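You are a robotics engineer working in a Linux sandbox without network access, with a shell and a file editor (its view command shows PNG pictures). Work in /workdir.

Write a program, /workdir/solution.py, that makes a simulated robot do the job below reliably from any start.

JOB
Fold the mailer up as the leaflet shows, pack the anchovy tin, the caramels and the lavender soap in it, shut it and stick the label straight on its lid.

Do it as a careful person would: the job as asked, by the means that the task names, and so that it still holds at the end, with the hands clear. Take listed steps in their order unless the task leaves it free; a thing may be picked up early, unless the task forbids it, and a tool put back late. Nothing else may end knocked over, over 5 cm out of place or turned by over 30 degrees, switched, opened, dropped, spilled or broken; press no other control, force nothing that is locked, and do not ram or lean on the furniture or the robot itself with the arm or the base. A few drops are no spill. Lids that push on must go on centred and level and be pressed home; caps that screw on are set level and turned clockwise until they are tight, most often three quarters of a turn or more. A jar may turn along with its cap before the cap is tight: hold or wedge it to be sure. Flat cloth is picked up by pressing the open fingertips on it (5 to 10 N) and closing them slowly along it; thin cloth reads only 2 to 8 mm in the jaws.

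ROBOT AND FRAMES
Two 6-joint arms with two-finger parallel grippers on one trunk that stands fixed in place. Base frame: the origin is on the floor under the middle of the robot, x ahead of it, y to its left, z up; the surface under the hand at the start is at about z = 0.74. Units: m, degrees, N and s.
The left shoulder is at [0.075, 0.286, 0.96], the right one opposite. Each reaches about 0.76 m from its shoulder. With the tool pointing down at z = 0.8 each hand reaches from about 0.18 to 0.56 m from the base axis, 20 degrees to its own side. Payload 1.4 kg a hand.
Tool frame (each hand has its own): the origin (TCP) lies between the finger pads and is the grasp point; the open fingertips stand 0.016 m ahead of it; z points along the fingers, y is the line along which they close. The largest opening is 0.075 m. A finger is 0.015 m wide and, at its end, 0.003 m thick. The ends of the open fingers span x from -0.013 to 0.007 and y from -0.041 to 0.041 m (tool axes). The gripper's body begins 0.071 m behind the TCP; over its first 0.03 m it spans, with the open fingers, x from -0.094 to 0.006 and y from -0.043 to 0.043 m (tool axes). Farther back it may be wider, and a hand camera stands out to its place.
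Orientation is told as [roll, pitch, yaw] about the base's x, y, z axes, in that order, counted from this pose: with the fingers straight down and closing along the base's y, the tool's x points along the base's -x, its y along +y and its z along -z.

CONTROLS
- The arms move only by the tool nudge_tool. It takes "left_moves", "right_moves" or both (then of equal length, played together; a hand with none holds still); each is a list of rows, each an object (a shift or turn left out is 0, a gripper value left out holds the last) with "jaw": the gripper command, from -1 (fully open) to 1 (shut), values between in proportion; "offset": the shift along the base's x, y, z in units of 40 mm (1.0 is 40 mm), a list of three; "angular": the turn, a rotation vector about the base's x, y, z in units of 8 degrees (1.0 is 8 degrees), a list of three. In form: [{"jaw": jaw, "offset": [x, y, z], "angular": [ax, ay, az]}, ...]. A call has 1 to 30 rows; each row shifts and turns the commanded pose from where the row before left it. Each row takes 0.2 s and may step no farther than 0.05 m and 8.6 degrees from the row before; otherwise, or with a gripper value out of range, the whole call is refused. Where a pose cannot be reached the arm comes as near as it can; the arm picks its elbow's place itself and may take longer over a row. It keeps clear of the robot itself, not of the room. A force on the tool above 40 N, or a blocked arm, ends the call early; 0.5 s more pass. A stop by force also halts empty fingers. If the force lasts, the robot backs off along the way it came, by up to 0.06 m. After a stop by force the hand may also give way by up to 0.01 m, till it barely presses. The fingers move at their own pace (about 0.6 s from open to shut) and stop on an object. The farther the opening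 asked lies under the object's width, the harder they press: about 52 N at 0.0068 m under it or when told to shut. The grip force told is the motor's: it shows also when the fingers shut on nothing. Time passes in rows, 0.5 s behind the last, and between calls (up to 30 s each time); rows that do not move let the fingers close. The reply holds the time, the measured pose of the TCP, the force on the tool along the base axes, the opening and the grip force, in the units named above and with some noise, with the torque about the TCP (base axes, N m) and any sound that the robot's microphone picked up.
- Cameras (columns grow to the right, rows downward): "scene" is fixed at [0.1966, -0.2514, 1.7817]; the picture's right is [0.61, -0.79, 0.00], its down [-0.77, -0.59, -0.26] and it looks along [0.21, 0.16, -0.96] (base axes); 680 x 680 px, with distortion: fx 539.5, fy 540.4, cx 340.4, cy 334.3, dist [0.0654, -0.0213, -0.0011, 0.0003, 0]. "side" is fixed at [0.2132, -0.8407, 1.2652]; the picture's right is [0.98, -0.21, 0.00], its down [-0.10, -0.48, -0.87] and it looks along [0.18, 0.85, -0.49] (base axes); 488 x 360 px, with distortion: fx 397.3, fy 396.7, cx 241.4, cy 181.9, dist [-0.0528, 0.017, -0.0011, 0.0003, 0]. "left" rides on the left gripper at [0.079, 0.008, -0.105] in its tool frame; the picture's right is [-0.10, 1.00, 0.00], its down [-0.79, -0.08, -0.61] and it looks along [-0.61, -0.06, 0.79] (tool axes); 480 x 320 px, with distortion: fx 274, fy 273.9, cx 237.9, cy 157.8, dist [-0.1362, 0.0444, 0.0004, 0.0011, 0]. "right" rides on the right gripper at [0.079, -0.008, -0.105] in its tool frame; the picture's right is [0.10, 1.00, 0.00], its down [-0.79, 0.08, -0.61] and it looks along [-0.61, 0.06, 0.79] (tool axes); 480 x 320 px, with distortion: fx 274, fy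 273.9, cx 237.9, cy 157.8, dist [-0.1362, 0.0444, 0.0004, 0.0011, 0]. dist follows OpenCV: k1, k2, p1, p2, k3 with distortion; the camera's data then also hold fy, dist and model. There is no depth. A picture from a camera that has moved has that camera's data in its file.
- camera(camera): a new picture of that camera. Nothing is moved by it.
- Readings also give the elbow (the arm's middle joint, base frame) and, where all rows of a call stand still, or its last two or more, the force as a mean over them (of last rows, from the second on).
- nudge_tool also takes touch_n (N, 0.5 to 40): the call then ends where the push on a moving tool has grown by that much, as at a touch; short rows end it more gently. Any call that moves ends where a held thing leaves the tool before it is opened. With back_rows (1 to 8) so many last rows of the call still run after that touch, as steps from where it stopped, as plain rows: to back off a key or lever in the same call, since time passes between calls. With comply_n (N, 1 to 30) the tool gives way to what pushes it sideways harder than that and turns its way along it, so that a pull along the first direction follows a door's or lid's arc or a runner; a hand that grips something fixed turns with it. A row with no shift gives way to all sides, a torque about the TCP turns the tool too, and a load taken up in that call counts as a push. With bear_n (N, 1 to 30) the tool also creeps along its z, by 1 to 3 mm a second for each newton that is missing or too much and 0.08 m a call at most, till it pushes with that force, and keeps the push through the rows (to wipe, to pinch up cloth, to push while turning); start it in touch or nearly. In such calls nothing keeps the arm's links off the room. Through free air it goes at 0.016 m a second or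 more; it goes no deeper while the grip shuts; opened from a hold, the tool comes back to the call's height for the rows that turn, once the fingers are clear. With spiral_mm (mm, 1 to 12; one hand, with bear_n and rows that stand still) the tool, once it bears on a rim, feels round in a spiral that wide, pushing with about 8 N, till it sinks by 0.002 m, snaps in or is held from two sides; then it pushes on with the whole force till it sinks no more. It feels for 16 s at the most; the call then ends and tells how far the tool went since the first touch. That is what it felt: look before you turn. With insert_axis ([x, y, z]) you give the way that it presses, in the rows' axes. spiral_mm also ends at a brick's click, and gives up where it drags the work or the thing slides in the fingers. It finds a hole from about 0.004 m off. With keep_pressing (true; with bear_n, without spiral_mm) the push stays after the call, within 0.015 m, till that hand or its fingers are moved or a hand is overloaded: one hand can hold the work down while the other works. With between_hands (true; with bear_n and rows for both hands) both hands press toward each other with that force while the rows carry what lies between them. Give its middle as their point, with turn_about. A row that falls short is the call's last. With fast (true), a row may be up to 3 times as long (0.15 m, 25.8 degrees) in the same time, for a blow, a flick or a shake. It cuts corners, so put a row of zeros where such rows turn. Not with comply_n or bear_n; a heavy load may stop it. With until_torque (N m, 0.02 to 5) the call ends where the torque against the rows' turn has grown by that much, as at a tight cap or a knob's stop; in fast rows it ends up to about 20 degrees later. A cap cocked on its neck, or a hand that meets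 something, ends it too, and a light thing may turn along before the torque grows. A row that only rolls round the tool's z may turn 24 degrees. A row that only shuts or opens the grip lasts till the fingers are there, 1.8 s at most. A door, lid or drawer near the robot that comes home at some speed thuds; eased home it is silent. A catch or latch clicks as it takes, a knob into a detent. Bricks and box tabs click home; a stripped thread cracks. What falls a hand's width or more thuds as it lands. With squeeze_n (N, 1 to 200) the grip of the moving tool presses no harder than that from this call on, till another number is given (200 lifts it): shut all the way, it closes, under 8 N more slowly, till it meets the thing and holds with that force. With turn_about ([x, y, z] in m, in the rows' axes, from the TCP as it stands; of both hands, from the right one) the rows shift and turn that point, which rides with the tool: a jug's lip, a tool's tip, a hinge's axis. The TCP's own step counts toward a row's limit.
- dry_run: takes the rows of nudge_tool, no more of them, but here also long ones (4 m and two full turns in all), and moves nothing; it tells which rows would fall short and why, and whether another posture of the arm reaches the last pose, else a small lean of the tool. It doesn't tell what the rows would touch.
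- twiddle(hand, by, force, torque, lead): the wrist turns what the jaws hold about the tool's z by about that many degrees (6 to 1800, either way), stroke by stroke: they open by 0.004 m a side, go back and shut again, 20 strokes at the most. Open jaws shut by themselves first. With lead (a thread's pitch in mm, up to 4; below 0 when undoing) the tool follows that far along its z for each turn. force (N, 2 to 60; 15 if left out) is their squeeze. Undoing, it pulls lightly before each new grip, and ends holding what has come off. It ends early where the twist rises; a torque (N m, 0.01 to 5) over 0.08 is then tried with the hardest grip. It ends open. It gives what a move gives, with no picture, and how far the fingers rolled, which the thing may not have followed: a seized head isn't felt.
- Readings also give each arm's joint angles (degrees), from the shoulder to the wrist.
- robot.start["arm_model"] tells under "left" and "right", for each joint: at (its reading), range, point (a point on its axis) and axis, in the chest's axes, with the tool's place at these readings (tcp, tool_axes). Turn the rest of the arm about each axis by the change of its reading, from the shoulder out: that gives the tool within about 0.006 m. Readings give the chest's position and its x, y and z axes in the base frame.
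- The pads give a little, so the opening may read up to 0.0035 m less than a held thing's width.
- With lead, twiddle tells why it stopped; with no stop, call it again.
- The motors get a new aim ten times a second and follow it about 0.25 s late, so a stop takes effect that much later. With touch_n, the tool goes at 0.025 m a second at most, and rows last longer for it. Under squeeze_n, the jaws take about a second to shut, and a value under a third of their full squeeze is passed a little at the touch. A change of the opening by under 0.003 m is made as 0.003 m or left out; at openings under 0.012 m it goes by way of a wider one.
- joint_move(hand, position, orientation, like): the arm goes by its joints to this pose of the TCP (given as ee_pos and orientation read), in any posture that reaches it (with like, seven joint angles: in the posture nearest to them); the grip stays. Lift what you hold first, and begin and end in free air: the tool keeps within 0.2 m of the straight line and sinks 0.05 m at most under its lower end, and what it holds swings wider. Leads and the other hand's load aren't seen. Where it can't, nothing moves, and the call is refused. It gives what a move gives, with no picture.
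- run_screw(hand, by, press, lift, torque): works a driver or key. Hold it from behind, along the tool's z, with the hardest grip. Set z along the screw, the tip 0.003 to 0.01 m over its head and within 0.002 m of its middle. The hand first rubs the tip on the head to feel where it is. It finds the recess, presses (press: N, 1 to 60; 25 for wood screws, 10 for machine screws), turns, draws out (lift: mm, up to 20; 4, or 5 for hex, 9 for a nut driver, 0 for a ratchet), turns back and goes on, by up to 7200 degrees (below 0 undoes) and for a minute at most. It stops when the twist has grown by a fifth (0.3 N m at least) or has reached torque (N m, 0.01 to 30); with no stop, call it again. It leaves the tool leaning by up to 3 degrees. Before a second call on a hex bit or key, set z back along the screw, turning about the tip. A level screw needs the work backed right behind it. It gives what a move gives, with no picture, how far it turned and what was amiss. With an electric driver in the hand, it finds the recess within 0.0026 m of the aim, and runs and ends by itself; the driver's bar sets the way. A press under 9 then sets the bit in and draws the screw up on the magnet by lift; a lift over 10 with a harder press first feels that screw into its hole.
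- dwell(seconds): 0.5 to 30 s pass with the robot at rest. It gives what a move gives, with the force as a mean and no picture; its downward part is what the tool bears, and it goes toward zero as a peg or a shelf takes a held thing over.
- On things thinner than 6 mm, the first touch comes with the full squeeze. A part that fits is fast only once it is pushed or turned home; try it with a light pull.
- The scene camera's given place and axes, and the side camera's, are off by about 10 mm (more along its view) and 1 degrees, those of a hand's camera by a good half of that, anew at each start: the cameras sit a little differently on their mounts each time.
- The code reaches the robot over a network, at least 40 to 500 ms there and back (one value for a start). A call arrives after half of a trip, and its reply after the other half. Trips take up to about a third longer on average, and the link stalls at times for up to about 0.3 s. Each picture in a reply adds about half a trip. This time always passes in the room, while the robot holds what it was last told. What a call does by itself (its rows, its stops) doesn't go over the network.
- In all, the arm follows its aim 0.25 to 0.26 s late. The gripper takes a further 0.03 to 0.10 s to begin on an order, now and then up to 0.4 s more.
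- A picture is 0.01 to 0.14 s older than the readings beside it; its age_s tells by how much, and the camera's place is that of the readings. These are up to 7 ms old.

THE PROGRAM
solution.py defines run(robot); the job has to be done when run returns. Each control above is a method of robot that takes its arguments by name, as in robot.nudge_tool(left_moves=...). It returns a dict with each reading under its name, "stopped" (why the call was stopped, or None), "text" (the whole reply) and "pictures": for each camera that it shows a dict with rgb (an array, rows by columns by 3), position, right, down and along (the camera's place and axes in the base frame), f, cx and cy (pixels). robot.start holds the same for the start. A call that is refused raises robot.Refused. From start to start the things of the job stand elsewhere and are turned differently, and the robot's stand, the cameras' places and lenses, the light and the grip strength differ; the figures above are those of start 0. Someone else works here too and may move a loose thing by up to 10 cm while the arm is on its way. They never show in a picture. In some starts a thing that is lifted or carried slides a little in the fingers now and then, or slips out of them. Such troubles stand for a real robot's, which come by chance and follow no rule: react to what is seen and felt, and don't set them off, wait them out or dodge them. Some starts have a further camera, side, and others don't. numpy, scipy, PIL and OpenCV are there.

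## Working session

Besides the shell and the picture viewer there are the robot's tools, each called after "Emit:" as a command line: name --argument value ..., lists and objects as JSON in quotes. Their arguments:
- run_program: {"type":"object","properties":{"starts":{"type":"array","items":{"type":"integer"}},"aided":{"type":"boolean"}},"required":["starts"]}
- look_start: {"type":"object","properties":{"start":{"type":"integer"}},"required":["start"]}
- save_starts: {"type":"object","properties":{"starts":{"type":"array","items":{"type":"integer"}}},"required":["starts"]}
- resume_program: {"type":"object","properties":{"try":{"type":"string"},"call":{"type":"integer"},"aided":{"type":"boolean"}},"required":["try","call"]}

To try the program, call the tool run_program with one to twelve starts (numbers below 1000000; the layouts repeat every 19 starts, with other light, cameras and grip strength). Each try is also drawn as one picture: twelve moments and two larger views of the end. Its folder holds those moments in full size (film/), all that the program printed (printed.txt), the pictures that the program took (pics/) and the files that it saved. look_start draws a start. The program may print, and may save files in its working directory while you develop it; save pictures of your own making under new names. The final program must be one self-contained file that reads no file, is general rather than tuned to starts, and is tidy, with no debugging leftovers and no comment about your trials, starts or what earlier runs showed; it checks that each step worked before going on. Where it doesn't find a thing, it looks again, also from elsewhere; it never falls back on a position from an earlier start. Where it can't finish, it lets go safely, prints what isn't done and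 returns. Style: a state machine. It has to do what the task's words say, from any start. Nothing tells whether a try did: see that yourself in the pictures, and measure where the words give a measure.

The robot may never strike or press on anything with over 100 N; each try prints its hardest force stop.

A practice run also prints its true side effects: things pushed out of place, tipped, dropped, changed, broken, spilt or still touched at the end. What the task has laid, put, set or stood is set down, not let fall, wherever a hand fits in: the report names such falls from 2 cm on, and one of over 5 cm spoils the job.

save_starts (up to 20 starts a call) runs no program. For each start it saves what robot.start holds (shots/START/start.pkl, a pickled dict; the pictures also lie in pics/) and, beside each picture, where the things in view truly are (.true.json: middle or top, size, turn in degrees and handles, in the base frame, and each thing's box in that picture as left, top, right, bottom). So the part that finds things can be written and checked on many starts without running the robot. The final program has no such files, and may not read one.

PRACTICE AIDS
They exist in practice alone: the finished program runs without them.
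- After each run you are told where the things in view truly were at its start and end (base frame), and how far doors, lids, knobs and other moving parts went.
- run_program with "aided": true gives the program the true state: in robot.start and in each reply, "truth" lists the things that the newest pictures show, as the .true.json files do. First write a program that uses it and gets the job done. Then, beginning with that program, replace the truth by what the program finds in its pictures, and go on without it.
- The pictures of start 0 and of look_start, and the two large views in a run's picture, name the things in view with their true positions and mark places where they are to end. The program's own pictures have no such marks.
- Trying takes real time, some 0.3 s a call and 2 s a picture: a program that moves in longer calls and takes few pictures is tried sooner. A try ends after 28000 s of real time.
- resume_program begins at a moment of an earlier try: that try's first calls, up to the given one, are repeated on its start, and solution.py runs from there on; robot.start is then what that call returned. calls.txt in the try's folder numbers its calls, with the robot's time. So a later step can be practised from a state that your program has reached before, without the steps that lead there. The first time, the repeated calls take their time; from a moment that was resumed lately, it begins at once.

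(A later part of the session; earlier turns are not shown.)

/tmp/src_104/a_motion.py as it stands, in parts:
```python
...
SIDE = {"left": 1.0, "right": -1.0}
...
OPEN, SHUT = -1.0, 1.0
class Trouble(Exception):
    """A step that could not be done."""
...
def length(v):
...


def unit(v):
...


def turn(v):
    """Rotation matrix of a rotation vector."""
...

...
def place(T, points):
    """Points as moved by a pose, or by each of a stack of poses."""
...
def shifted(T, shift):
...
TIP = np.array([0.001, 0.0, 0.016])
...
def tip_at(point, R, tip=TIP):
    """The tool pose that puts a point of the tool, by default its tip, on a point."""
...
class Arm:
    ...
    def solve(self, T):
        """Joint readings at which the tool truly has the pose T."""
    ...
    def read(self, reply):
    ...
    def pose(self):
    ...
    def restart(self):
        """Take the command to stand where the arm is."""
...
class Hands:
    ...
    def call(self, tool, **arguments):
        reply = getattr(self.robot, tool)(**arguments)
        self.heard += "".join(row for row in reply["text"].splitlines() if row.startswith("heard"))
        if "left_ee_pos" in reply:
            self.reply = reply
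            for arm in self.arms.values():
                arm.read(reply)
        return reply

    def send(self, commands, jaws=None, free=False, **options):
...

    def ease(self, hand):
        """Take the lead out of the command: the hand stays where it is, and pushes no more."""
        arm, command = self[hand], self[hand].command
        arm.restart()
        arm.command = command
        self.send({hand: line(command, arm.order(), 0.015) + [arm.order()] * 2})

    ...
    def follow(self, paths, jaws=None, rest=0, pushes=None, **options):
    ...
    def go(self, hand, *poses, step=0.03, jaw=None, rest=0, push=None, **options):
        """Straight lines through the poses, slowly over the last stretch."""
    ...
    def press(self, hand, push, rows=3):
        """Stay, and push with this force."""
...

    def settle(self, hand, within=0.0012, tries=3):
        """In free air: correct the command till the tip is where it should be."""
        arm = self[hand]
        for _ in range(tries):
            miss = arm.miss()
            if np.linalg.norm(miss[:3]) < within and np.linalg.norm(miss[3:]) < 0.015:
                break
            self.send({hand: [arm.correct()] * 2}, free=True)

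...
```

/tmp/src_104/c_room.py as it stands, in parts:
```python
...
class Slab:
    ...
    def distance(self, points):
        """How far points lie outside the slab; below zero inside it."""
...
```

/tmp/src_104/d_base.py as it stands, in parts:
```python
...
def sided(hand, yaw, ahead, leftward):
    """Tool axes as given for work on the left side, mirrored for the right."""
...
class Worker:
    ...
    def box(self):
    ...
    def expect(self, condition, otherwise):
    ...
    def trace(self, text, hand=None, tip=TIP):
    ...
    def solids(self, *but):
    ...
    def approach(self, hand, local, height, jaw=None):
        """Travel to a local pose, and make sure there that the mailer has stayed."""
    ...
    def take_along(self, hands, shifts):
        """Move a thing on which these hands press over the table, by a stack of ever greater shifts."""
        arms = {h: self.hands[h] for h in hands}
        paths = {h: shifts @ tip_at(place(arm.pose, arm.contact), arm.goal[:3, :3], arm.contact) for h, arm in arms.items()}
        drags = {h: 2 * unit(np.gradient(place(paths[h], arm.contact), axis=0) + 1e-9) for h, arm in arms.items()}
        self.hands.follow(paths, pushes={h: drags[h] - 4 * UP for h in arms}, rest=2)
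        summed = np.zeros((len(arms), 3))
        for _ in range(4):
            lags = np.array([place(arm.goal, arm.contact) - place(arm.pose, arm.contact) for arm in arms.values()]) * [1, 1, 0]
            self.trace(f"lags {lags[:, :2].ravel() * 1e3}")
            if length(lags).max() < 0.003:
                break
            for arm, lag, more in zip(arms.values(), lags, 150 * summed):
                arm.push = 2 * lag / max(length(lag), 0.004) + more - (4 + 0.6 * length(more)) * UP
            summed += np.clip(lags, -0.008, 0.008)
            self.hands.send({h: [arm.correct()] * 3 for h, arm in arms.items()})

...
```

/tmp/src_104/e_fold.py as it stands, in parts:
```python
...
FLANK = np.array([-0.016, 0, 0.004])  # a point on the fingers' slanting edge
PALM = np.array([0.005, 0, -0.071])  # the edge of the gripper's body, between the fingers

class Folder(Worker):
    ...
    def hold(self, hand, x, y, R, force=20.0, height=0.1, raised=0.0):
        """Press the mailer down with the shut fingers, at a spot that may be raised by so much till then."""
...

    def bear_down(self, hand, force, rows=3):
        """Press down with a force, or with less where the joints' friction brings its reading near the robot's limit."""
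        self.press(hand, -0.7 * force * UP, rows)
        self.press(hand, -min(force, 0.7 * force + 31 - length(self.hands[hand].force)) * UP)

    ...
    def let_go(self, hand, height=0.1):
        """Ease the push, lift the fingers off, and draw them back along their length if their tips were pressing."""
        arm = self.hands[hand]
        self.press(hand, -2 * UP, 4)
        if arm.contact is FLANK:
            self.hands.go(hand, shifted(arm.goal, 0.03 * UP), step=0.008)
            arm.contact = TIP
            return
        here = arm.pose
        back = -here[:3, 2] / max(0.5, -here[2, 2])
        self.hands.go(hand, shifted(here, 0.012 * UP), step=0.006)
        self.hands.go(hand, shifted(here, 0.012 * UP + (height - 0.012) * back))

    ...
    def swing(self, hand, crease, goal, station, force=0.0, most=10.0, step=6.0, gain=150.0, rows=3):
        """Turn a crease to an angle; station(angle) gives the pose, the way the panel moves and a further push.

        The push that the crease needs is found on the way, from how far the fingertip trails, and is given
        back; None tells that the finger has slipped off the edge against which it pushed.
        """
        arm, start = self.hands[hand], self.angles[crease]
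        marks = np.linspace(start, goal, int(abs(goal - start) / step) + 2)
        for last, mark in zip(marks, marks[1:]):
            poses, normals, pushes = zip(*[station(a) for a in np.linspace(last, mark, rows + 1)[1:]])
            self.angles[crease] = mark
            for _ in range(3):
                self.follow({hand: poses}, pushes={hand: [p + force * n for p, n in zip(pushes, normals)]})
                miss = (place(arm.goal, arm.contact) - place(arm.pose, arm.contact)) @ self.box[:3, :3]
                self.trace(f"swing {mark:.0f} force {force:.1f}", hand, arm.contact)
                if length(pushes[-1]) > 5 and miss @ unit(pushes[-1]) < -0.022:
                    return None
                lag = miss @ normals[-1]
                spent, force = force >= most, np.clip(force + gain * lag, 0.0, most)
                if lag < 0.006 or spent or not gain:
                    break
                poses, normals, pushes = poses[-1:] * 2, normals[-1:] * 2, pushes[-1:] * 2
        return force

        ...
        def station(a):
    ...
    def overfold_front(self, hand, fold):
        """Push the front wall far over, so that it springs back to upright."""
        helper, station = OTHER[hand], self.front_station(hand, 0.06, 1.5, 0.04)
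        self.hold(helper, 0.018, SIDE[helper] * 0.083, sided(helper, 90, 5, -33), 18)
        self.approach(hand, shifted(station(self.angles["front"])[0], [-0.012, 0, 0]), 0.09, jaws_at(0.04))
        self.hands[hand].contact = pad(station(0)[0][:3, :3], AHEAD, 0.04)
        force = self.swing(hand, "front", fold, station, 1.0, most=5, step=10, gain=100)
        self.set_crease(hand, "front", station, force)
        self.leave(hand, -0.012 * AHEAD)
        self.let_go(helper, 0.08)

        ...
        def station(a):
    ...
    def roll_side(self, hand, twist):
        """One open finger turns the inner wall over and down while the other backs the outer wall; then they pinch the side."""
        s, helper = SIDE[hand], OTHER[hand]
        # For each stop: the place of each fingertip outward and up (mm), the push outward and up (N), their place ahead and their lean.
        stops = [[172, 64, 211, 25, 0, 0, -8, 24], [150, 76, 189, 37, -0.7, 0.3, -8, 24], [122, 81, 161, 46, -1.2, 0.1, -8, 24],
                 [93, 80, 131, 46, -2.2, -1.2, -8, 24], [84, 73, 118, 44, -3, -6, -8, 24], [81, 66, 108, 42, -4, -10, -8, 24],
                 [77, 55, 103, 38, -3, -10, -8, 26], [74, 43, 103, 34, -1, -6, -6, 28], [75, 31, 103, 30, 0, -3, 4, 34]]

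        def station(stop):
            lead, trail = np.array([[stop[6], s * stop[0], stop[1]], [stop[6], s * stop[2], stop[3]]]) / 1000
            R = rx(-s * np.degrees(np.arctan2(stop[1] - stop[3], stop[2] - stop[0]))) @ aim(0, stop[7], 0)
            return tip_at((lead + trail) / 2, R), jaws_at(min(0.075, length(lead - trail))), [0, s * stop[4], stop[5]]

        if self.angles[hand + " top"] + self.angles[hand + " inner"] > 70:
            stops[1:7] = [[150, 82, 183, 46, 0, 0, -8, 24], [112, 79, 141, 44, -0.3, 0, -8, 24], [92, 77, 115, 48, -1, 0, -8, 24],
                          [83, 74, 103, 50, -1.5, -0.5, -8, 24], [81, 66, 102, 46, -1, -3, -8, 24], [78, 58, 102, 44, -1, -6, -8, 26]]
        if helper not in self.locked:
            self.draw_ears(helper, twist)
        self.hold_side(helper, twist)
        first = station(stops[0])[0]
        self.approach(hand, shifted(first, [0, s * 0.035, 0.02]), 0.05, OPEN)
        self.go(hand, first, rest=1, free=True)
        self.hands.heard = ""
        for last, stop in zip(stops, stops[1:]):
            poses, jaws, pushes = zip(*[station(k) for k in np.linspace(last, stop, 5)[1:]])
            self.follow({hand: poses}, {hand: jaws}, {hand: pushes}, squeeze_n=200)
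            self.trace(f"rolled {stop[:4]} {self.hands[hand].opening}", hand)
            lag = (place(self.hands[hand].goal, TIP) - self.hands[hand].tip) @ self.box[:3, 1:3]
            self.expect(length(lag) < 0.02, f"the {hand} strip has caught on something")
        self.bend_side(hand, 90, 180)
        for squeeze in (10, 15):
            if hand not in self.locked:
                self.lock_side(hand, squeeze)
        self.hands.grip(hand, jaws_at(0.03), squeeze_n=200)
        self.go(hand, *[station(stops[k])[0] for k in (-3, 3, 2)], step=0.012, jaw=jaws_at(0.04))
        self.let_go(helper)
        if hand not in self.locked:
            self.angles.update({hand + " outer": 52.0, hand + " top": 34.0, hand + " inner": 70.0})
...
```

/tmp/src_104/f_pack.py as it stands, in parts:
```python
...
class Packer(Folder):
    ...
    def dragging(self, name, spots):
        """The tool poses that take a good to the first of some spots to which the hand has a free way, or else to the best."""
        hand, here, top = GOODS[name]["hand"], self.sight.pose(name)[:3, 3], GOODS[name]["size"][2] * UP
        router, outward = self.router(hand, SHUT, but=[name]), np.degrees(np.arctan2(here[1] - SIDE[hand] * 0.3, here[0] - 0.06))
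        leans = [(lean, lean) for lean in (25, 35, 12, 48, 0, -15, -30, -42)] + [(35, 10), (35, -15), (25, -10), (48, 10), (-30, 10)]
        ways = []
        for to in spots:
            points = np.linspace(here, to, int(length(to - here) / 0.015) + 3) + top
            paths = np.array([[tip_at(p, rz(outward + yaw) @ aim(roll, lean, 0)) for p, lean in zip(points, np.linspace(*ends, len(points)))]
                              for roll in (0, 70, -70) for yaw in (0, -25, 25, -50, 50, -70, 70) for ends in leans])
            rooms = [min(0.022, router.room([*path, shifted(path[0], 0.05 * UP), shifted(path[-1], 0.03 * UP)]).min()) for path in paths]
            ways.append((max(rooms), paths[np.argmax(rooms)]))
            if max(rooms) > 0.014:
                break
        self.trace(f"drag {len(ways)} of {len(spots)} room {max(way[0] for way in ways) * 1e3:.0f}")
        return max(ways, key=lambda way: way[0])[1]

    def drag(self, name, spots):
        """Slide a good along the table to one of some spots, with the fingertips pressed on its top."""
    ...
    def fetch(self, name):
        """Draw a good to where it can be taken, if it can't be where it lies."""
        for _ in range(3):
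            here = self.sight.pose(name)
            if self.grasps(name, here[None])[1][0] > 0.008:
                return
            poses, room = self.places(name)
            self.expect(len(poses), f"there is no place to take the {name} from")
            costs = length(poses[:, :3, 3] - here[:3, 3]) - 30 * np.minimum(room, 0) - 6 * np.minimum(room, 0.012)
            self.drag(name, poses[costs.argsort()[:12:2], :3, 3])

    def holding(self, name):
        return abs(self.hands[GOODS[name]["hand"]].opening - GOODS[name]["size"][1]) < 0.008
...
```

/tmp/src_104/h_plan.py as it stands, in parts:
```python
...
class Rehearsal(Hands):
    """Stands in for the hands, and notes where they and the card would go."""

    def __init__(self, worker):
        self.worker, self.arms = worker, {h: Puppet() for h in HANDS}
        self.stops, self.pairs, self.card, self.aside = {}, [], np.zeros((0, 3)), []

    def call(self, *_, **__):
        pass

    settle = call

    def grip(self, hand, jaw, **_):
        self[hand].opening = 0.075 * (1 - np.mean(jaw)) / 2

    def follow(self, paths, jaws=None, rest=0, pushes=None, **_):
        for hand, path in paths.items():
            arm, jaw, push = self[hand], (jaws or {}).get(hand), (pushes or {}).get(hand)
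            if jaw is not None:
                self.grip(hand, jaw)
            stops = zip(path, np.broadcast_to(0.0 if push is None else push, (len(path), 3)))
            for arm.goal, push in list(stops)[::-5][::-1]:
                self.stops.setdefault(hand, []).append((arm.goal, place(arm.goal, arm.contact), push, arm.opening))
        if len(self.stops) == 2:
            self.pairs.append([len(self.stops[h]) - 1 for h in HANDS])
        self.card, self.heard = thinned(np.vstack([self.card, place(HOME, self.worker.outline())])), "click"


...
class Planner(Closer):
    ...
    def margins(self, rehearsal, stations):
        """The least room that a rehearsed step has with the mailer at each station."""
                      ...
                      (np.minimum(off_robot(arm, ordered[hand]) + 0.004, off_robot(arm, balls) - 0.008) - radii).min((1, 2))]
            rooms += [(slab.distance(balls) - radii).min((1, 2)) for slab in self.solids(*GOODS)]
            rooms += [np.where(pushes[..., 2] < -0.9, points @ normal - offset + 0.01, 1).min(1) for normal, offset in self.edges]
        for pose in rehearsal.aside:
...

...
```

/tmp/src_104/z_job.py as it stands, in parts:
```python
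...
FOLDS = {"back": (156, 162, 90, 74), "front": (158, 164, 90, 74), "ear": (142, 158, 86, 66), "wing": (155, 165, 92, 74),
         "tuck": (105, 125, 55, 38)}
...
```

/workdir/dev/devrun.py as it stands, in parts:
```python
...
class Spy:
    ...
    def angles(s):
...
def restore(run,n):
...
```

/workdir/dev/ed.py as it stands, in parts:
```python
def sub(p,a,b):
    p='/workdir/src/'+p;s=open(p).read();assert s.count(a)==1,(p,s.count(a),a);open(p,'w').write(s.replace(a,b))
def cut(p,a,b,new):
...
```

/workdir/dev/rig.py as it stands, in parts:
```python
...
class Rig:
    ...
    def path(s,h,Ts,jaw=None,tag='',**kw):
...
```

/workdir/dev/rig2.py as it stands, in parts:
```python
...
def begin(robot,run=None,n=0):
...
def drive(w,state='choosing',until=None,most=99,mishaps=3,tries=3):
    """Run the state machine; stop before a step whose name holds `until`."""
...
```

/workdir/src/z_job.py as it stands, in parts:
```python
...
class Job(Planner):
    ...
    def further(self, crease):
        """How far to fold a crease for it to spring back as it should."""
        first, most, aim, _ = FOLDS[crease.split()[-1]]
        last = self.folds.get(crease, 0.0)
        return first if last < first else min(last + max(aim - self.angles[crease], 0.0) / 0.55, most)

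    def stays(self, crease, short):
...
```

```bash
cd /workdir/dev; cat ed.py; cat > /tmp/e1.py <<'EOF'
from ed import *
import re
# 1: the hold for the front wall
sub('e_fold.py','''PALM = np.array([0.005, 0, -0.071])''','''HEEL = np.array([-0.041, 0, -0.014])  # the middle of that edge
PALM = np.array([0.005, 0, -0.071])''')
sub('e_fold.py','''    def bear_down(self, hand, force, rows=3):''','''    def hold_flat(self, hand, x, y, force=20.0):
        """Lay the fingers' slanting edge on the blank and press with all its length, so that the mailer can't turn."""
        arm, R = self.hands[hand], sided(hand, 90, 5, -37)
        self.approach(hand, tip_at([x, y, 0.015], R), 0.1, SHUT)
        arm.contact, self.holder = HEEL, hand
        self.go(hand, tip_at([x, y, CARD], R), step=0.005, push=-3 * UP)
        for _ in range(2):
            self.press(hand, -0.6 * force * UP)
            self.hands.seat(hand)
        self.bear_down(hand, force)

    def bear_down(self, hand, force, rows=3):''')
sub('e_fold.py','''        if arm.contact is FLANK:
            self.hands.go(hand, shifted(arm.goal, 0.03 * UP), step=0.008)
            arm.contact = TIP
            return
        here = arm.pose
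''','''        if arm.contact is FLANK:
            self.hands.go(hand, shifted(arm.goal, 0.03 * UP), step=0.008)
            arm.contact = TIP
            return
        here, arm.contact = arm.pose, TIP
''')
sub('e_fold.py','''self.hold(helper, 0.018, SIDE[helper] * 0.083, sided(helper, 90, 5, -33), 18)''','''self.hold_flat(helper, 0.018, SIDE[helper] * 0.083)''')
sub('a_motion.py','''    def settle(self, hand, within''','''    def seat(self, hand):
        """Take the pose in which a hand has come to rest on something as its goal, so that it presses only as asked."""
        arm = self[hand]
        arm.goal, arm.goal_q = arm.pose, arm.solve(arm.pose)

    def settle(self, hand, within''')
# 6: stops in a dwell
sub('a_motion.py','''            for arm in self.arms.values():
                arm.restart()
            raise (Overload if "passed its limit" in stop else Trouble)(stop)
''','''            self.halt(stop)
''')
sub('a_motion.py','''    def ease(self, hand):''','''    def halt(self, stop):
        """The robot has stopped, and its commands now stand where the arms are."""
        for arm in self.arms.values():
            arm.restart()
            arm.adrift = True
        raise (Overload if "passed its limit" in stop else Trouble)(stop)

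    def wait(self, seconds):
        stop = self.call("dwell", seconds=seconds)["stopped"]
        if stop:
            self.halt(stop)

    def ease(self, hand):''')
for f in ('e_fold.py','f_pack.py','g_lid.py','h_plan.py','d_base.py'):
    p='/workdir/src/'+f;s=open(p).read();t=re.sub(r'hands\.call\("dwell", seconds=([^)]*)\)',r'hands.wait(\1)',s);open(p,'w').write(t)
sub('h_plan.py','''    settle = call
''','''    seat = settle = wait = call
''')
# 2
sub('z_job.py','''        first, most, aim, _ = FOLDS[crease.split()[-1]]
        last = self.folds.get(crease, 0.0)
        return first if last < first else min(last + max(aim - self.angles[crease], 0.0) / 0.55, most)
''','''        first, most, aim, least = FOLDS[crease.split()[-1]]
        last, angle = self.folds.get(crease, 0.0), self.angles[crease]
        return first if last < first or angle < least - 15 else min(last + max(aim - angle, 0.0) / 0.55, most)
''')
# 3
sub('e_fold.py','''[122, 81, 161, 46, -1.2, 0.1, -8, 24],
                 [93, 80, 131, 46, -2.2, -1.2, -8, 24], [84, 73, 118, 44, -3, -6, -8, 24]''','''[122, 83, 161, 46, -1.2, 0.1, -8, 24],
                 [93, 82, 131, 46, -2.2, -1.2, -8, 24], [84, 74, 118, 44, -3, -6, -8, 24]''')
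sub('e_fold.py','''        self.hands.heard = ""
        for last, stop in zip(stops, stops[1:]):
            poses, jaws, pushes = zip(*[station(k) for k in np.linspace(last, stop, 5)[1:]])
            self.follow({hand: poses}, {hand: jaws}, {hand: pushes}, squeeze_n=200)
            self.trace(f"rolled {stop[:4]} {self.hands[hand].opening}", hand)
            lag = (place(self.hands[hand].goal, TIP) - self.hands[hand].tip) @ self.box[:3, 1:3]
            self.expect(length(lag) < 0.02, f"the {hand} strip has caught on something")
''','''        self.hands.heard, sunk = "", 0.0
        for last, stop in zip(stops, stops[1:]):
            poses, jaws, pushes = zip(*[station(k) for k in np.linspace(last, stop, 5)[1:]])
            self.follow({hand: [shifted(T, sunk * UP) for T in poses]}, {hand: jaws}, {hand: pushes}, squeeze_n=200)
            self.trace(f"rolled {stop[:4]} {self.hands[hand].opening}", hand)
            ahead = (self.hands[hand].tip - place(self.hands[hand].goal, TIP)) @ self.box[:3, 1:3] * [s, 1]
            self.expect(length(np.maximum(ahead, 0)) < 0.02, f"the {hand} strip has caught on something")
            if stop is stops[2]:
                sunk = np.clip(0.002 - ahead[1], -0.004, 0.008)
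''')
# 4
sub('h_plan.py','''            rooms += [(slab.distance(balls) - radii).min((1, 2)) for slab in self.solids(*GOODS)]
''','''            rooms += [np.where(pushes[..., 2] < -25, 0.178 - 0.3 * length((points - arm.points[0])[..., :2]), 1).min(1)]
            rooms += [(slab.distance(balls) - radii).min((1, 2)) for slab in self.solids(*GOODS)]
''')
# 5
sub('f_pack.py','''            rooms = [min(0.022''','''            paths = paths[(paths[..., 2, :3] @ unit(HEEL - TIP)).min(1) > 0.15]
            rooms = [min(0.022''')
sub('f_pack.py','''        for _ in range(3):
            here = self.sight.pose(name)
''','''        for _ in range(4):
            here = self.sight.pose(name)
''')
sub('f_pack.py','''            self.drag(name, poses[costs.argsort()[:12:2], :3, 3])
''','''            self.drag(name, poses[costs.argsort()[:12:2], :3, 3])
        raise Trouble(f"the {name} doesn't follow the fingers")
''')
EOF
PYTHONPATH=. python /tmp/e1.py; grep -n "dwell\|hands.wait" ../src/*.py; python - <<'EOF'
import sys; sys.path.insert(0,'/workdir/dev')
from rig2 import *
w,tr=restore('104_start197',1190)
print(w.hands['right'].points[0],w.hands['left'].points[0])
EOF
python smoke.py 2>&1 | tail -5
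```

```text
def sub(p,a,b):
    p='/workdir/src/'+p;s=open(p).read();assert s.count(a)==1,(p,s.count(a),a);open(p,'w').write(s.replace(a,b))
def cut(p,a,b,new):
    """replace from the start of a up to the start of b"""
    p='/workdir/src/'+p;s=open(p).read();assert s.count(a)==1,(p,s.count(a),a);i=s.index(a);j=s.index(b,i+1) if b else len(s);open(p,'w').write(s[:i]+new+s[j:])
../src/a_motion.py:422:        stop = self.call("dwell", seconds=seconds)["stopped"]
../src/e_fold.py:126:        self.hands.wait(seconds)
../src/e_fold.py:141:            self.hands.wait(3)
../src/e_fold.py:338:        self.hands.wait(6)
../src/e_fold.py:370:        self.hands.wait(25)
../src/g_lid.py:60:        self.hands.wait(8)
../src/g_lid.py:103:                self.hands.wait(15)
[ 0.1 -0.3  0.9] [0.1 0.3 0.9]
crease the front and back walls [8, 8]; raise the back wall [51, 33]; stand the back wall up [56, 32]; stand the front wall up [29, 26]; fold the right front ear in [34]; fold the left front ear in [31]; fold the right back ear in [33]; fold the left back ear in [39]; raise the right side [34]; roll the right side in [17, 17]; raise the left side [62]; roll the left side in [42, 42]; pack the anchovy tin [60]; pack the caramels [60]; pack the lavender soap [62]; draw the goods off the walls [62]; fold the right wing in [44]; fold the left wing in [54]; crease the tuck flap [28]; shut the lid [15]; stick the label on [23]; 
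```

```bash
cd /workdir; cat src/g_lid.py
```

```text
# ---------------------------------------------------------------- the lid and the label

LID_TOP = 0.0657
SHUT_LID = {"lid": 91.2, "tuck": 88.0, "left wing": 92.0, "right wing": 92.0}
LABEL_PLACE = frame([0.0, -0.02, LID_TOP])  # as the leaflet shows it from above


def across(tilt, lean=30.0):
    """Axes of the right tool with its jaws across the lid's edge."""
    return aim(0, tilt, 0) @ DOWN @ aim(90, 0, lean)


class Closer(Packer):
    """The moves that shut the mailer and label it."""

    peeled = labelled = askew = False

    def fold_wing(self, hand, fold):
        s, wing, helper = SIDE[hand], hand + " wing", OTHER[hand]
        swings = [(48, -6, -32), (46, -2, -31), (40, 39, -30)]

        def station(a):
            lid = self.angles["lid"] + np.interp(a, [0, 18, 45, 90, 155], [0, 11, 8, 2, -5])
            T = folded({**self.angles, wing: a, "lid": lid})[wing]
            R = sided(hand, *[np.interp(a, [0, 75, 155], k) for k in zip(*swings)])
            return tip_at(place(T, [0.176, s * 0.129, -0.005]), R), T[:3, 2], np.zeros(3)

        self.hold_side(helper, 14, -0.015)
        self.approach(hand, shifted(station(self.angles[wing] - 18)[0], [0, 0.04 * s, 0.01]), 0.12, SHUT)
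        self.go(hand, station(self.angles[wing] - 18)[0], step=0.012, rest=1, free=True)
        self.hands.settle(hand)
        force = self.swing(hand, wing, fold, station, 2.0, most=4.5, step=10, gain=100)
        self.set_crease(hand, wing, station, min(force, 1.5))
        self.leave(hand, -0.012 * station(self.angles[wing])[1], 0.06)
        self.let_go(helper)

    def crease_tuck(self, fold):
        """Pinch the tuck flap and turn it forward about its crease, while the lid is bent back."""
        def pinched(lid, tuck, depth=0.25):
            T = folded({**self.angles, "lid": lid, "tuck": tuck})["tuck"]
            return tip_at(place(T, [depth, 0.0, CARD / 2]), across(self.angles["back"] - 90 + lid + tuck, 34))

        def bend(*stops):
            for last, stop in zip(stops, stops[1:]):
                marks = np.linspace(last, stop, 7)[1:]
                self.angles.update(lid=stop[0], tuck=stop[1])
                self.follow({"right": [pinched(*m[:2]) for m in marks]}, pushes={"right": [m[2] * AHEAD for m in marks]})
                self.trace(f"bent {stop}", "right")

        self.hold_side("left", 14, -0.015)
        self.approach("right", shifted(pinched(self.angles["lid"], self.angles["tuck"], 0.257), -0.1 * LEFT), 0.15, jaws_at(0.04))
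        lid, tuck = self.angles["lid"], self.angles["tuck"]
        self.go("right", pinched(lid, tuck), step=0.012, rest=1, free=True)
        self.hands.settle("right")
        self.hands.grip("right", SHUT, squeeze_n=30)
        self.trace(f"pinched {self.hands['right'].opening}", "right")
        bend((lid, tuck, 0), *[stop for stop in ((-3, 28, 2.2), (-10, 66, 3.0)) if stop[1] > tuck + 10], (-22, fold, 3.4))
        self.hands.wait(8)
        self.folds["tuck"] = fold
        bend((-22, fold, 3.4), (-8, 78, 1.2), (2, 58, -0.5))
        self.hands.grip("right", jaws_at(0.03), squeeze_n=200)
        self.go("right", pinched(0, 58, 0.305), step=0.015)
        self.let_go("left")

    def shut_lid(self, tuck):
        """Lead the open right fingertips, one on the tuck flap and one behind the lid.

        The flap is bent no farther than it takes to get it in: its spring holds the lid shut.
        """
        # For each stop: the angles of the lid and the flap; how far (mm) from their crease the one tip lies on the
        # flap, and the other down the lid and off it; and the push (N) down the lid and into it.
        stops = [[0, 44, 38, -26, 16, 0, 0], [2, 63, 36, -14, 16, 1.2, 0], [6, 80, 35, -2, 14, 2.8, -0.3], [9, 96, 34, 12, 7, 3.7, -0.5],
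                 [12, tuck - 8, 34, 22, 0, 4, -0.3], [30, tuck - 6, 34, 24, 0, 3.6, 2.0], [45, tuck - 5, 34, 26, 0, 2.8, 2.2],
                 [56, tuck, 34, 27, 0, 2.5, 2.2], [69, tuck, 33, 27, 0, 2, 2.4], [73, 75, 27, 26, 0, 0.5, 3],
                 [81, 25, 22, 25, 0, 0, 3.5], [91, -8, 22, 24, 0, 0, 7]]

        def station(stop):
            panels = folded({**self.angles, "lid": stop[0], "tuck": stop[1]})
            lead = place(panels["tuck"], [0.2368 + stop[2] / 1000, 0.015, 0])
            trail = place(panels["lid"], [0.2368 - stop[3] / 1000, 0.015, -stop[4] / 1000])
            R = across(np.degrees(np.arctan2(trail[2] - lead[2], trail[0] - lead[0])))
            return tip_at((lead + trail) / 2, R), jaws_at(length(lead - trail)), panels["lid"][:3, :3] @ [-stop[5], 0, stop[6]]

        if self.angles["lid"] > 70:
            stops[:-2] = [[60, *stops[-2][1:5], 0, 0]]
        elif self.angles["lid"] > 20:
            stops = [[max(stop[0], self.angles["lid"]), *stop[1:]] for stop in stops]
        first, jaw, _ = station(stops[0])
        self.approach("right", first, 0.205, jaw)
        self.hands.settle("right")
        for last, stop in zip(stops, stops[1:]):
            poses, jaws, pushes = zip(*[station(k) for k in np.linspace(last, stop, 5)[1:]])
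            self.angles.update(lid=stop[0], tuck=max(stop[1], 90))
            self.follow({"right": poses}, {"right": jaws}, {"right": pushes}, squeeze_n=20)
            self.trace(f"forked {stop[:5]} {self.hands['right'].opening}", "right")
        for force in (7, 13, 19):
            self.press("right", -force * UP, 4)
            proud = self.hands["right"].tip[2] - place(self.hands["right"].goal, TIP)[2]
            self.trace(f"pressed {force}", "right")
            if proud < 0.006:
                self.hands.wait(15)
                self.square |= set(SHUT_LID)
                self.angles.update(SHUT_LID)
                break
        self.let_go("right", 0.05)

    def check_lid(self):
        """The pictures don't tell a shut lid from one that is nearly shut, but they do show one that has sprung open."""
        self.measure(("lid",), 0, 96)
        if self.angles["lid"] < 70:
            self.square -= set(SHUT_LID)
        else:
            self.angles.update(SHUT_LID)

    def at_feeder(self, tilt, lean):
        """Poses before the free end of the label, on the way to it, on it, and as it comes off."""
        return [self.sight.pose("feeder") @ tip_at([x, 0, z], across(tilt + more, lean))
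                for x, z, more in ((-0.075, 0.078, 0), (-0.06, 0.076, 0), (-0.032, 0.073, 0), (-0.034, 0.095, 0), (-0.03, 0.125, 0), (-0.03, 0.165, 5))]

    def label_grip(self):
        """The tilt and the lean with which the right hand has room at the feeder."""
        if not self.peeled:
            router = Router(self.hands, "right", self.solids("feeder", *GOODS), 0.03)
            self.pinch = max(((tilt, lean) for tilt in (50, 45, 56, 40, 35, 30, 25) for lean in (-15, -30, 0, 15)),
                             key=lambda way: min(0.015, router.room(self.at_feeder(*way)).min()))
        return self.pinch

    @property
    def peeling(self):
        """The poses at the feeder that are yet to come."""
        return [] if self.peeled else self.at_feeder(*self.pinch)[:3]

    def peel_label(self, tilt, lean):
        """Pinch the free end of the label and draw it off the feeder."""
        aimed = self.at_feeder(tilt, lean)[0]
        self.travel("right", aimed, 0.11, jaws_at(0.03))
        self.take_views(["right", "scene"])
        seen, poses = self.locate("feeder", 0.001), self.at_feeder(tilt, lean)
        if not seen or length((poses[0] - aimed)[:3, 3]) > 0.012:
            raise Moved("the label feeder has moved")
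        self.hands.go("right", *poses[1:3], step=0.006, rest=1, free=True)
        self.hands.settle("right")
        self.hands.grip("right", SHUT, squeeze_n=20)
        self.trace(f"pinched {self.hands['right'].opening}", "right")
        self.hands.go("right", *poses[3:], step=0.005, rest=1)
        self.take_views()
        left = agreement(self.fit(["feeder"], {})[2], "feeder")[1]
        self.trace(f"peeled {left}", "right")
        self.expect(left < 0.5, "the label has stayed on the feeder")
        self.peeled = True
        self.loads["right"] = place(inverse(tip_at([0, 0, 0], across(90, lean))), [[x, y, 0] for x in (0.03, 0.07) for y in (-0.04, 0.04)])

    def lay_label(self, lean):
        """Set the far edge of the label on the lid, and lower the rest about it."""
        tilt = np.interp(lean, [-30, -15], [45, 55])

        def arc(a):
            return LABEL_PLACE @ tip_at([0.041 - 0.073 * np.cos(np.radians(a)), 0, 0.073 * np.sin(np.radians(a))], across(tilt, lean))

        self.approach("right", shifted(arc(97 - tilt), 0.025 * UP), 0.16)
        self.go("right", shifted(arc(97 - tilt), 0.008 * UP), step=0.008, rest=1, free=True)
        self.hands.settle("right")
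        self.follow({"right": [arc(a) for a in np.linspace(97 - tilt, 22, 8)]}, rest=1)
        self.follow({"right": [arc(a) for a in np.linspace(22, 3, 8)]}, pushes={"right": -1.5 * UP}, rest=1)
        self.loads.pop("right", None)
        self.go("right", shifted(arc(3), [0.004, 0, 0.006]), step=0.002, jaw=jaws_at(0.014), squeeze_n=200, rest=2)
        self.go("right", shifted(arc(3), [-0.012, 0, 0.008]), step=0.002, rest=2)
        self.go("right", shifted(arc(3), [-0.035, 0, 0.012]), step=0.003, rest=2)
        self.go("right", LABEL_PLACE @ tip_at([-0.06, 0, 0.06], across(35, max(lean, -20))), rest=1, free=True)

    def dab_label(self, where=LABEL_PLACE):
        """Press the label on all over with the open fingertips, from its far edge to its near one."""
        def at(x, z):
            return where @ tip_at([x, 0, z], aim(0, 12, 0), SPINE)

        self.approach("right", at(0.036, 0.03), 0.11, jaws_at(0.022))
        for opening in (0.022, 0.066):
            self.go("right", at(0.036, 0.012), jaw=jaws_at(opening), rest=2)
            for x in np.linspace(0.039, -0.041, 8):
                self.follow({"right": [at(x, z) for z in (0.008, 0.003, 0, 0, 0, 0, 0.002, 0.008)]},
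                            pushes={"right": [-force * UP for force in (0, 0, 3, 8, 8, 8, 0, 0)]})
        self.go("right", at(-0.041, 0.055))

    def find_label(self):
        """The local pose of the label, if it lies on the lid."""
        self.look(0.006)
        self.sight.suppose("label", self.box @ shifted(LABEL_PLACE, 0.001 * UP))
        where = inverse(self.box) @ self.sight.pose("label") if self.locate("label", 0.004) else None
        del self.sight.heights["label"]
        return where if where is not None and length(where[:2, 3]) < 0.06 else None

    def stick_label(self, tilt, lean):
        self.stand_aside("left")
        if not self.peeled:
            self.peel_label(tilt, lean)
        where = None if "right" in self.loads else self.find_label()
        if where is None:
            self.lay_label(lean)
            where = self.find_label()
        self.dab_label(LABEL_PLACE if where is None else frame([*where[:2, 3], LID_TOP], rz(wrap(heading(where), 90))))
        self.park("right")
        where = self.find_label()
        self.expect(where is not None, "the label isn't on the lid")
        self.labelled, self.askew = True, abs(wrap(heading(where), 90)) > 6
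```

```bash
cd /workdir; cp -r src /tmp/src_105; cat > solution.py <<EOF
import sys; sys.path.insert(0,'/workdir/dev')
from rig2 import *
def run(robot):
    w,spy=begin(robot); drive(w,'surveying',mishaps=8,tries=5,until='ear')
EOF
cat solution.py; df -h /workdir /tmp | tail -2; du -sh runs
```

```text
import sys; sys.path.insert(0,'/workdir/dev')
from rig2 import *
def run(robot):
    w,spy=begin(robot); drive(w,'surveying',mishaps=8,tries=5,until='ear')
/dev/vda        252G   22G   60G  27% /
/dev/vda        252G   22G   60G  27% /
20G	runs
```

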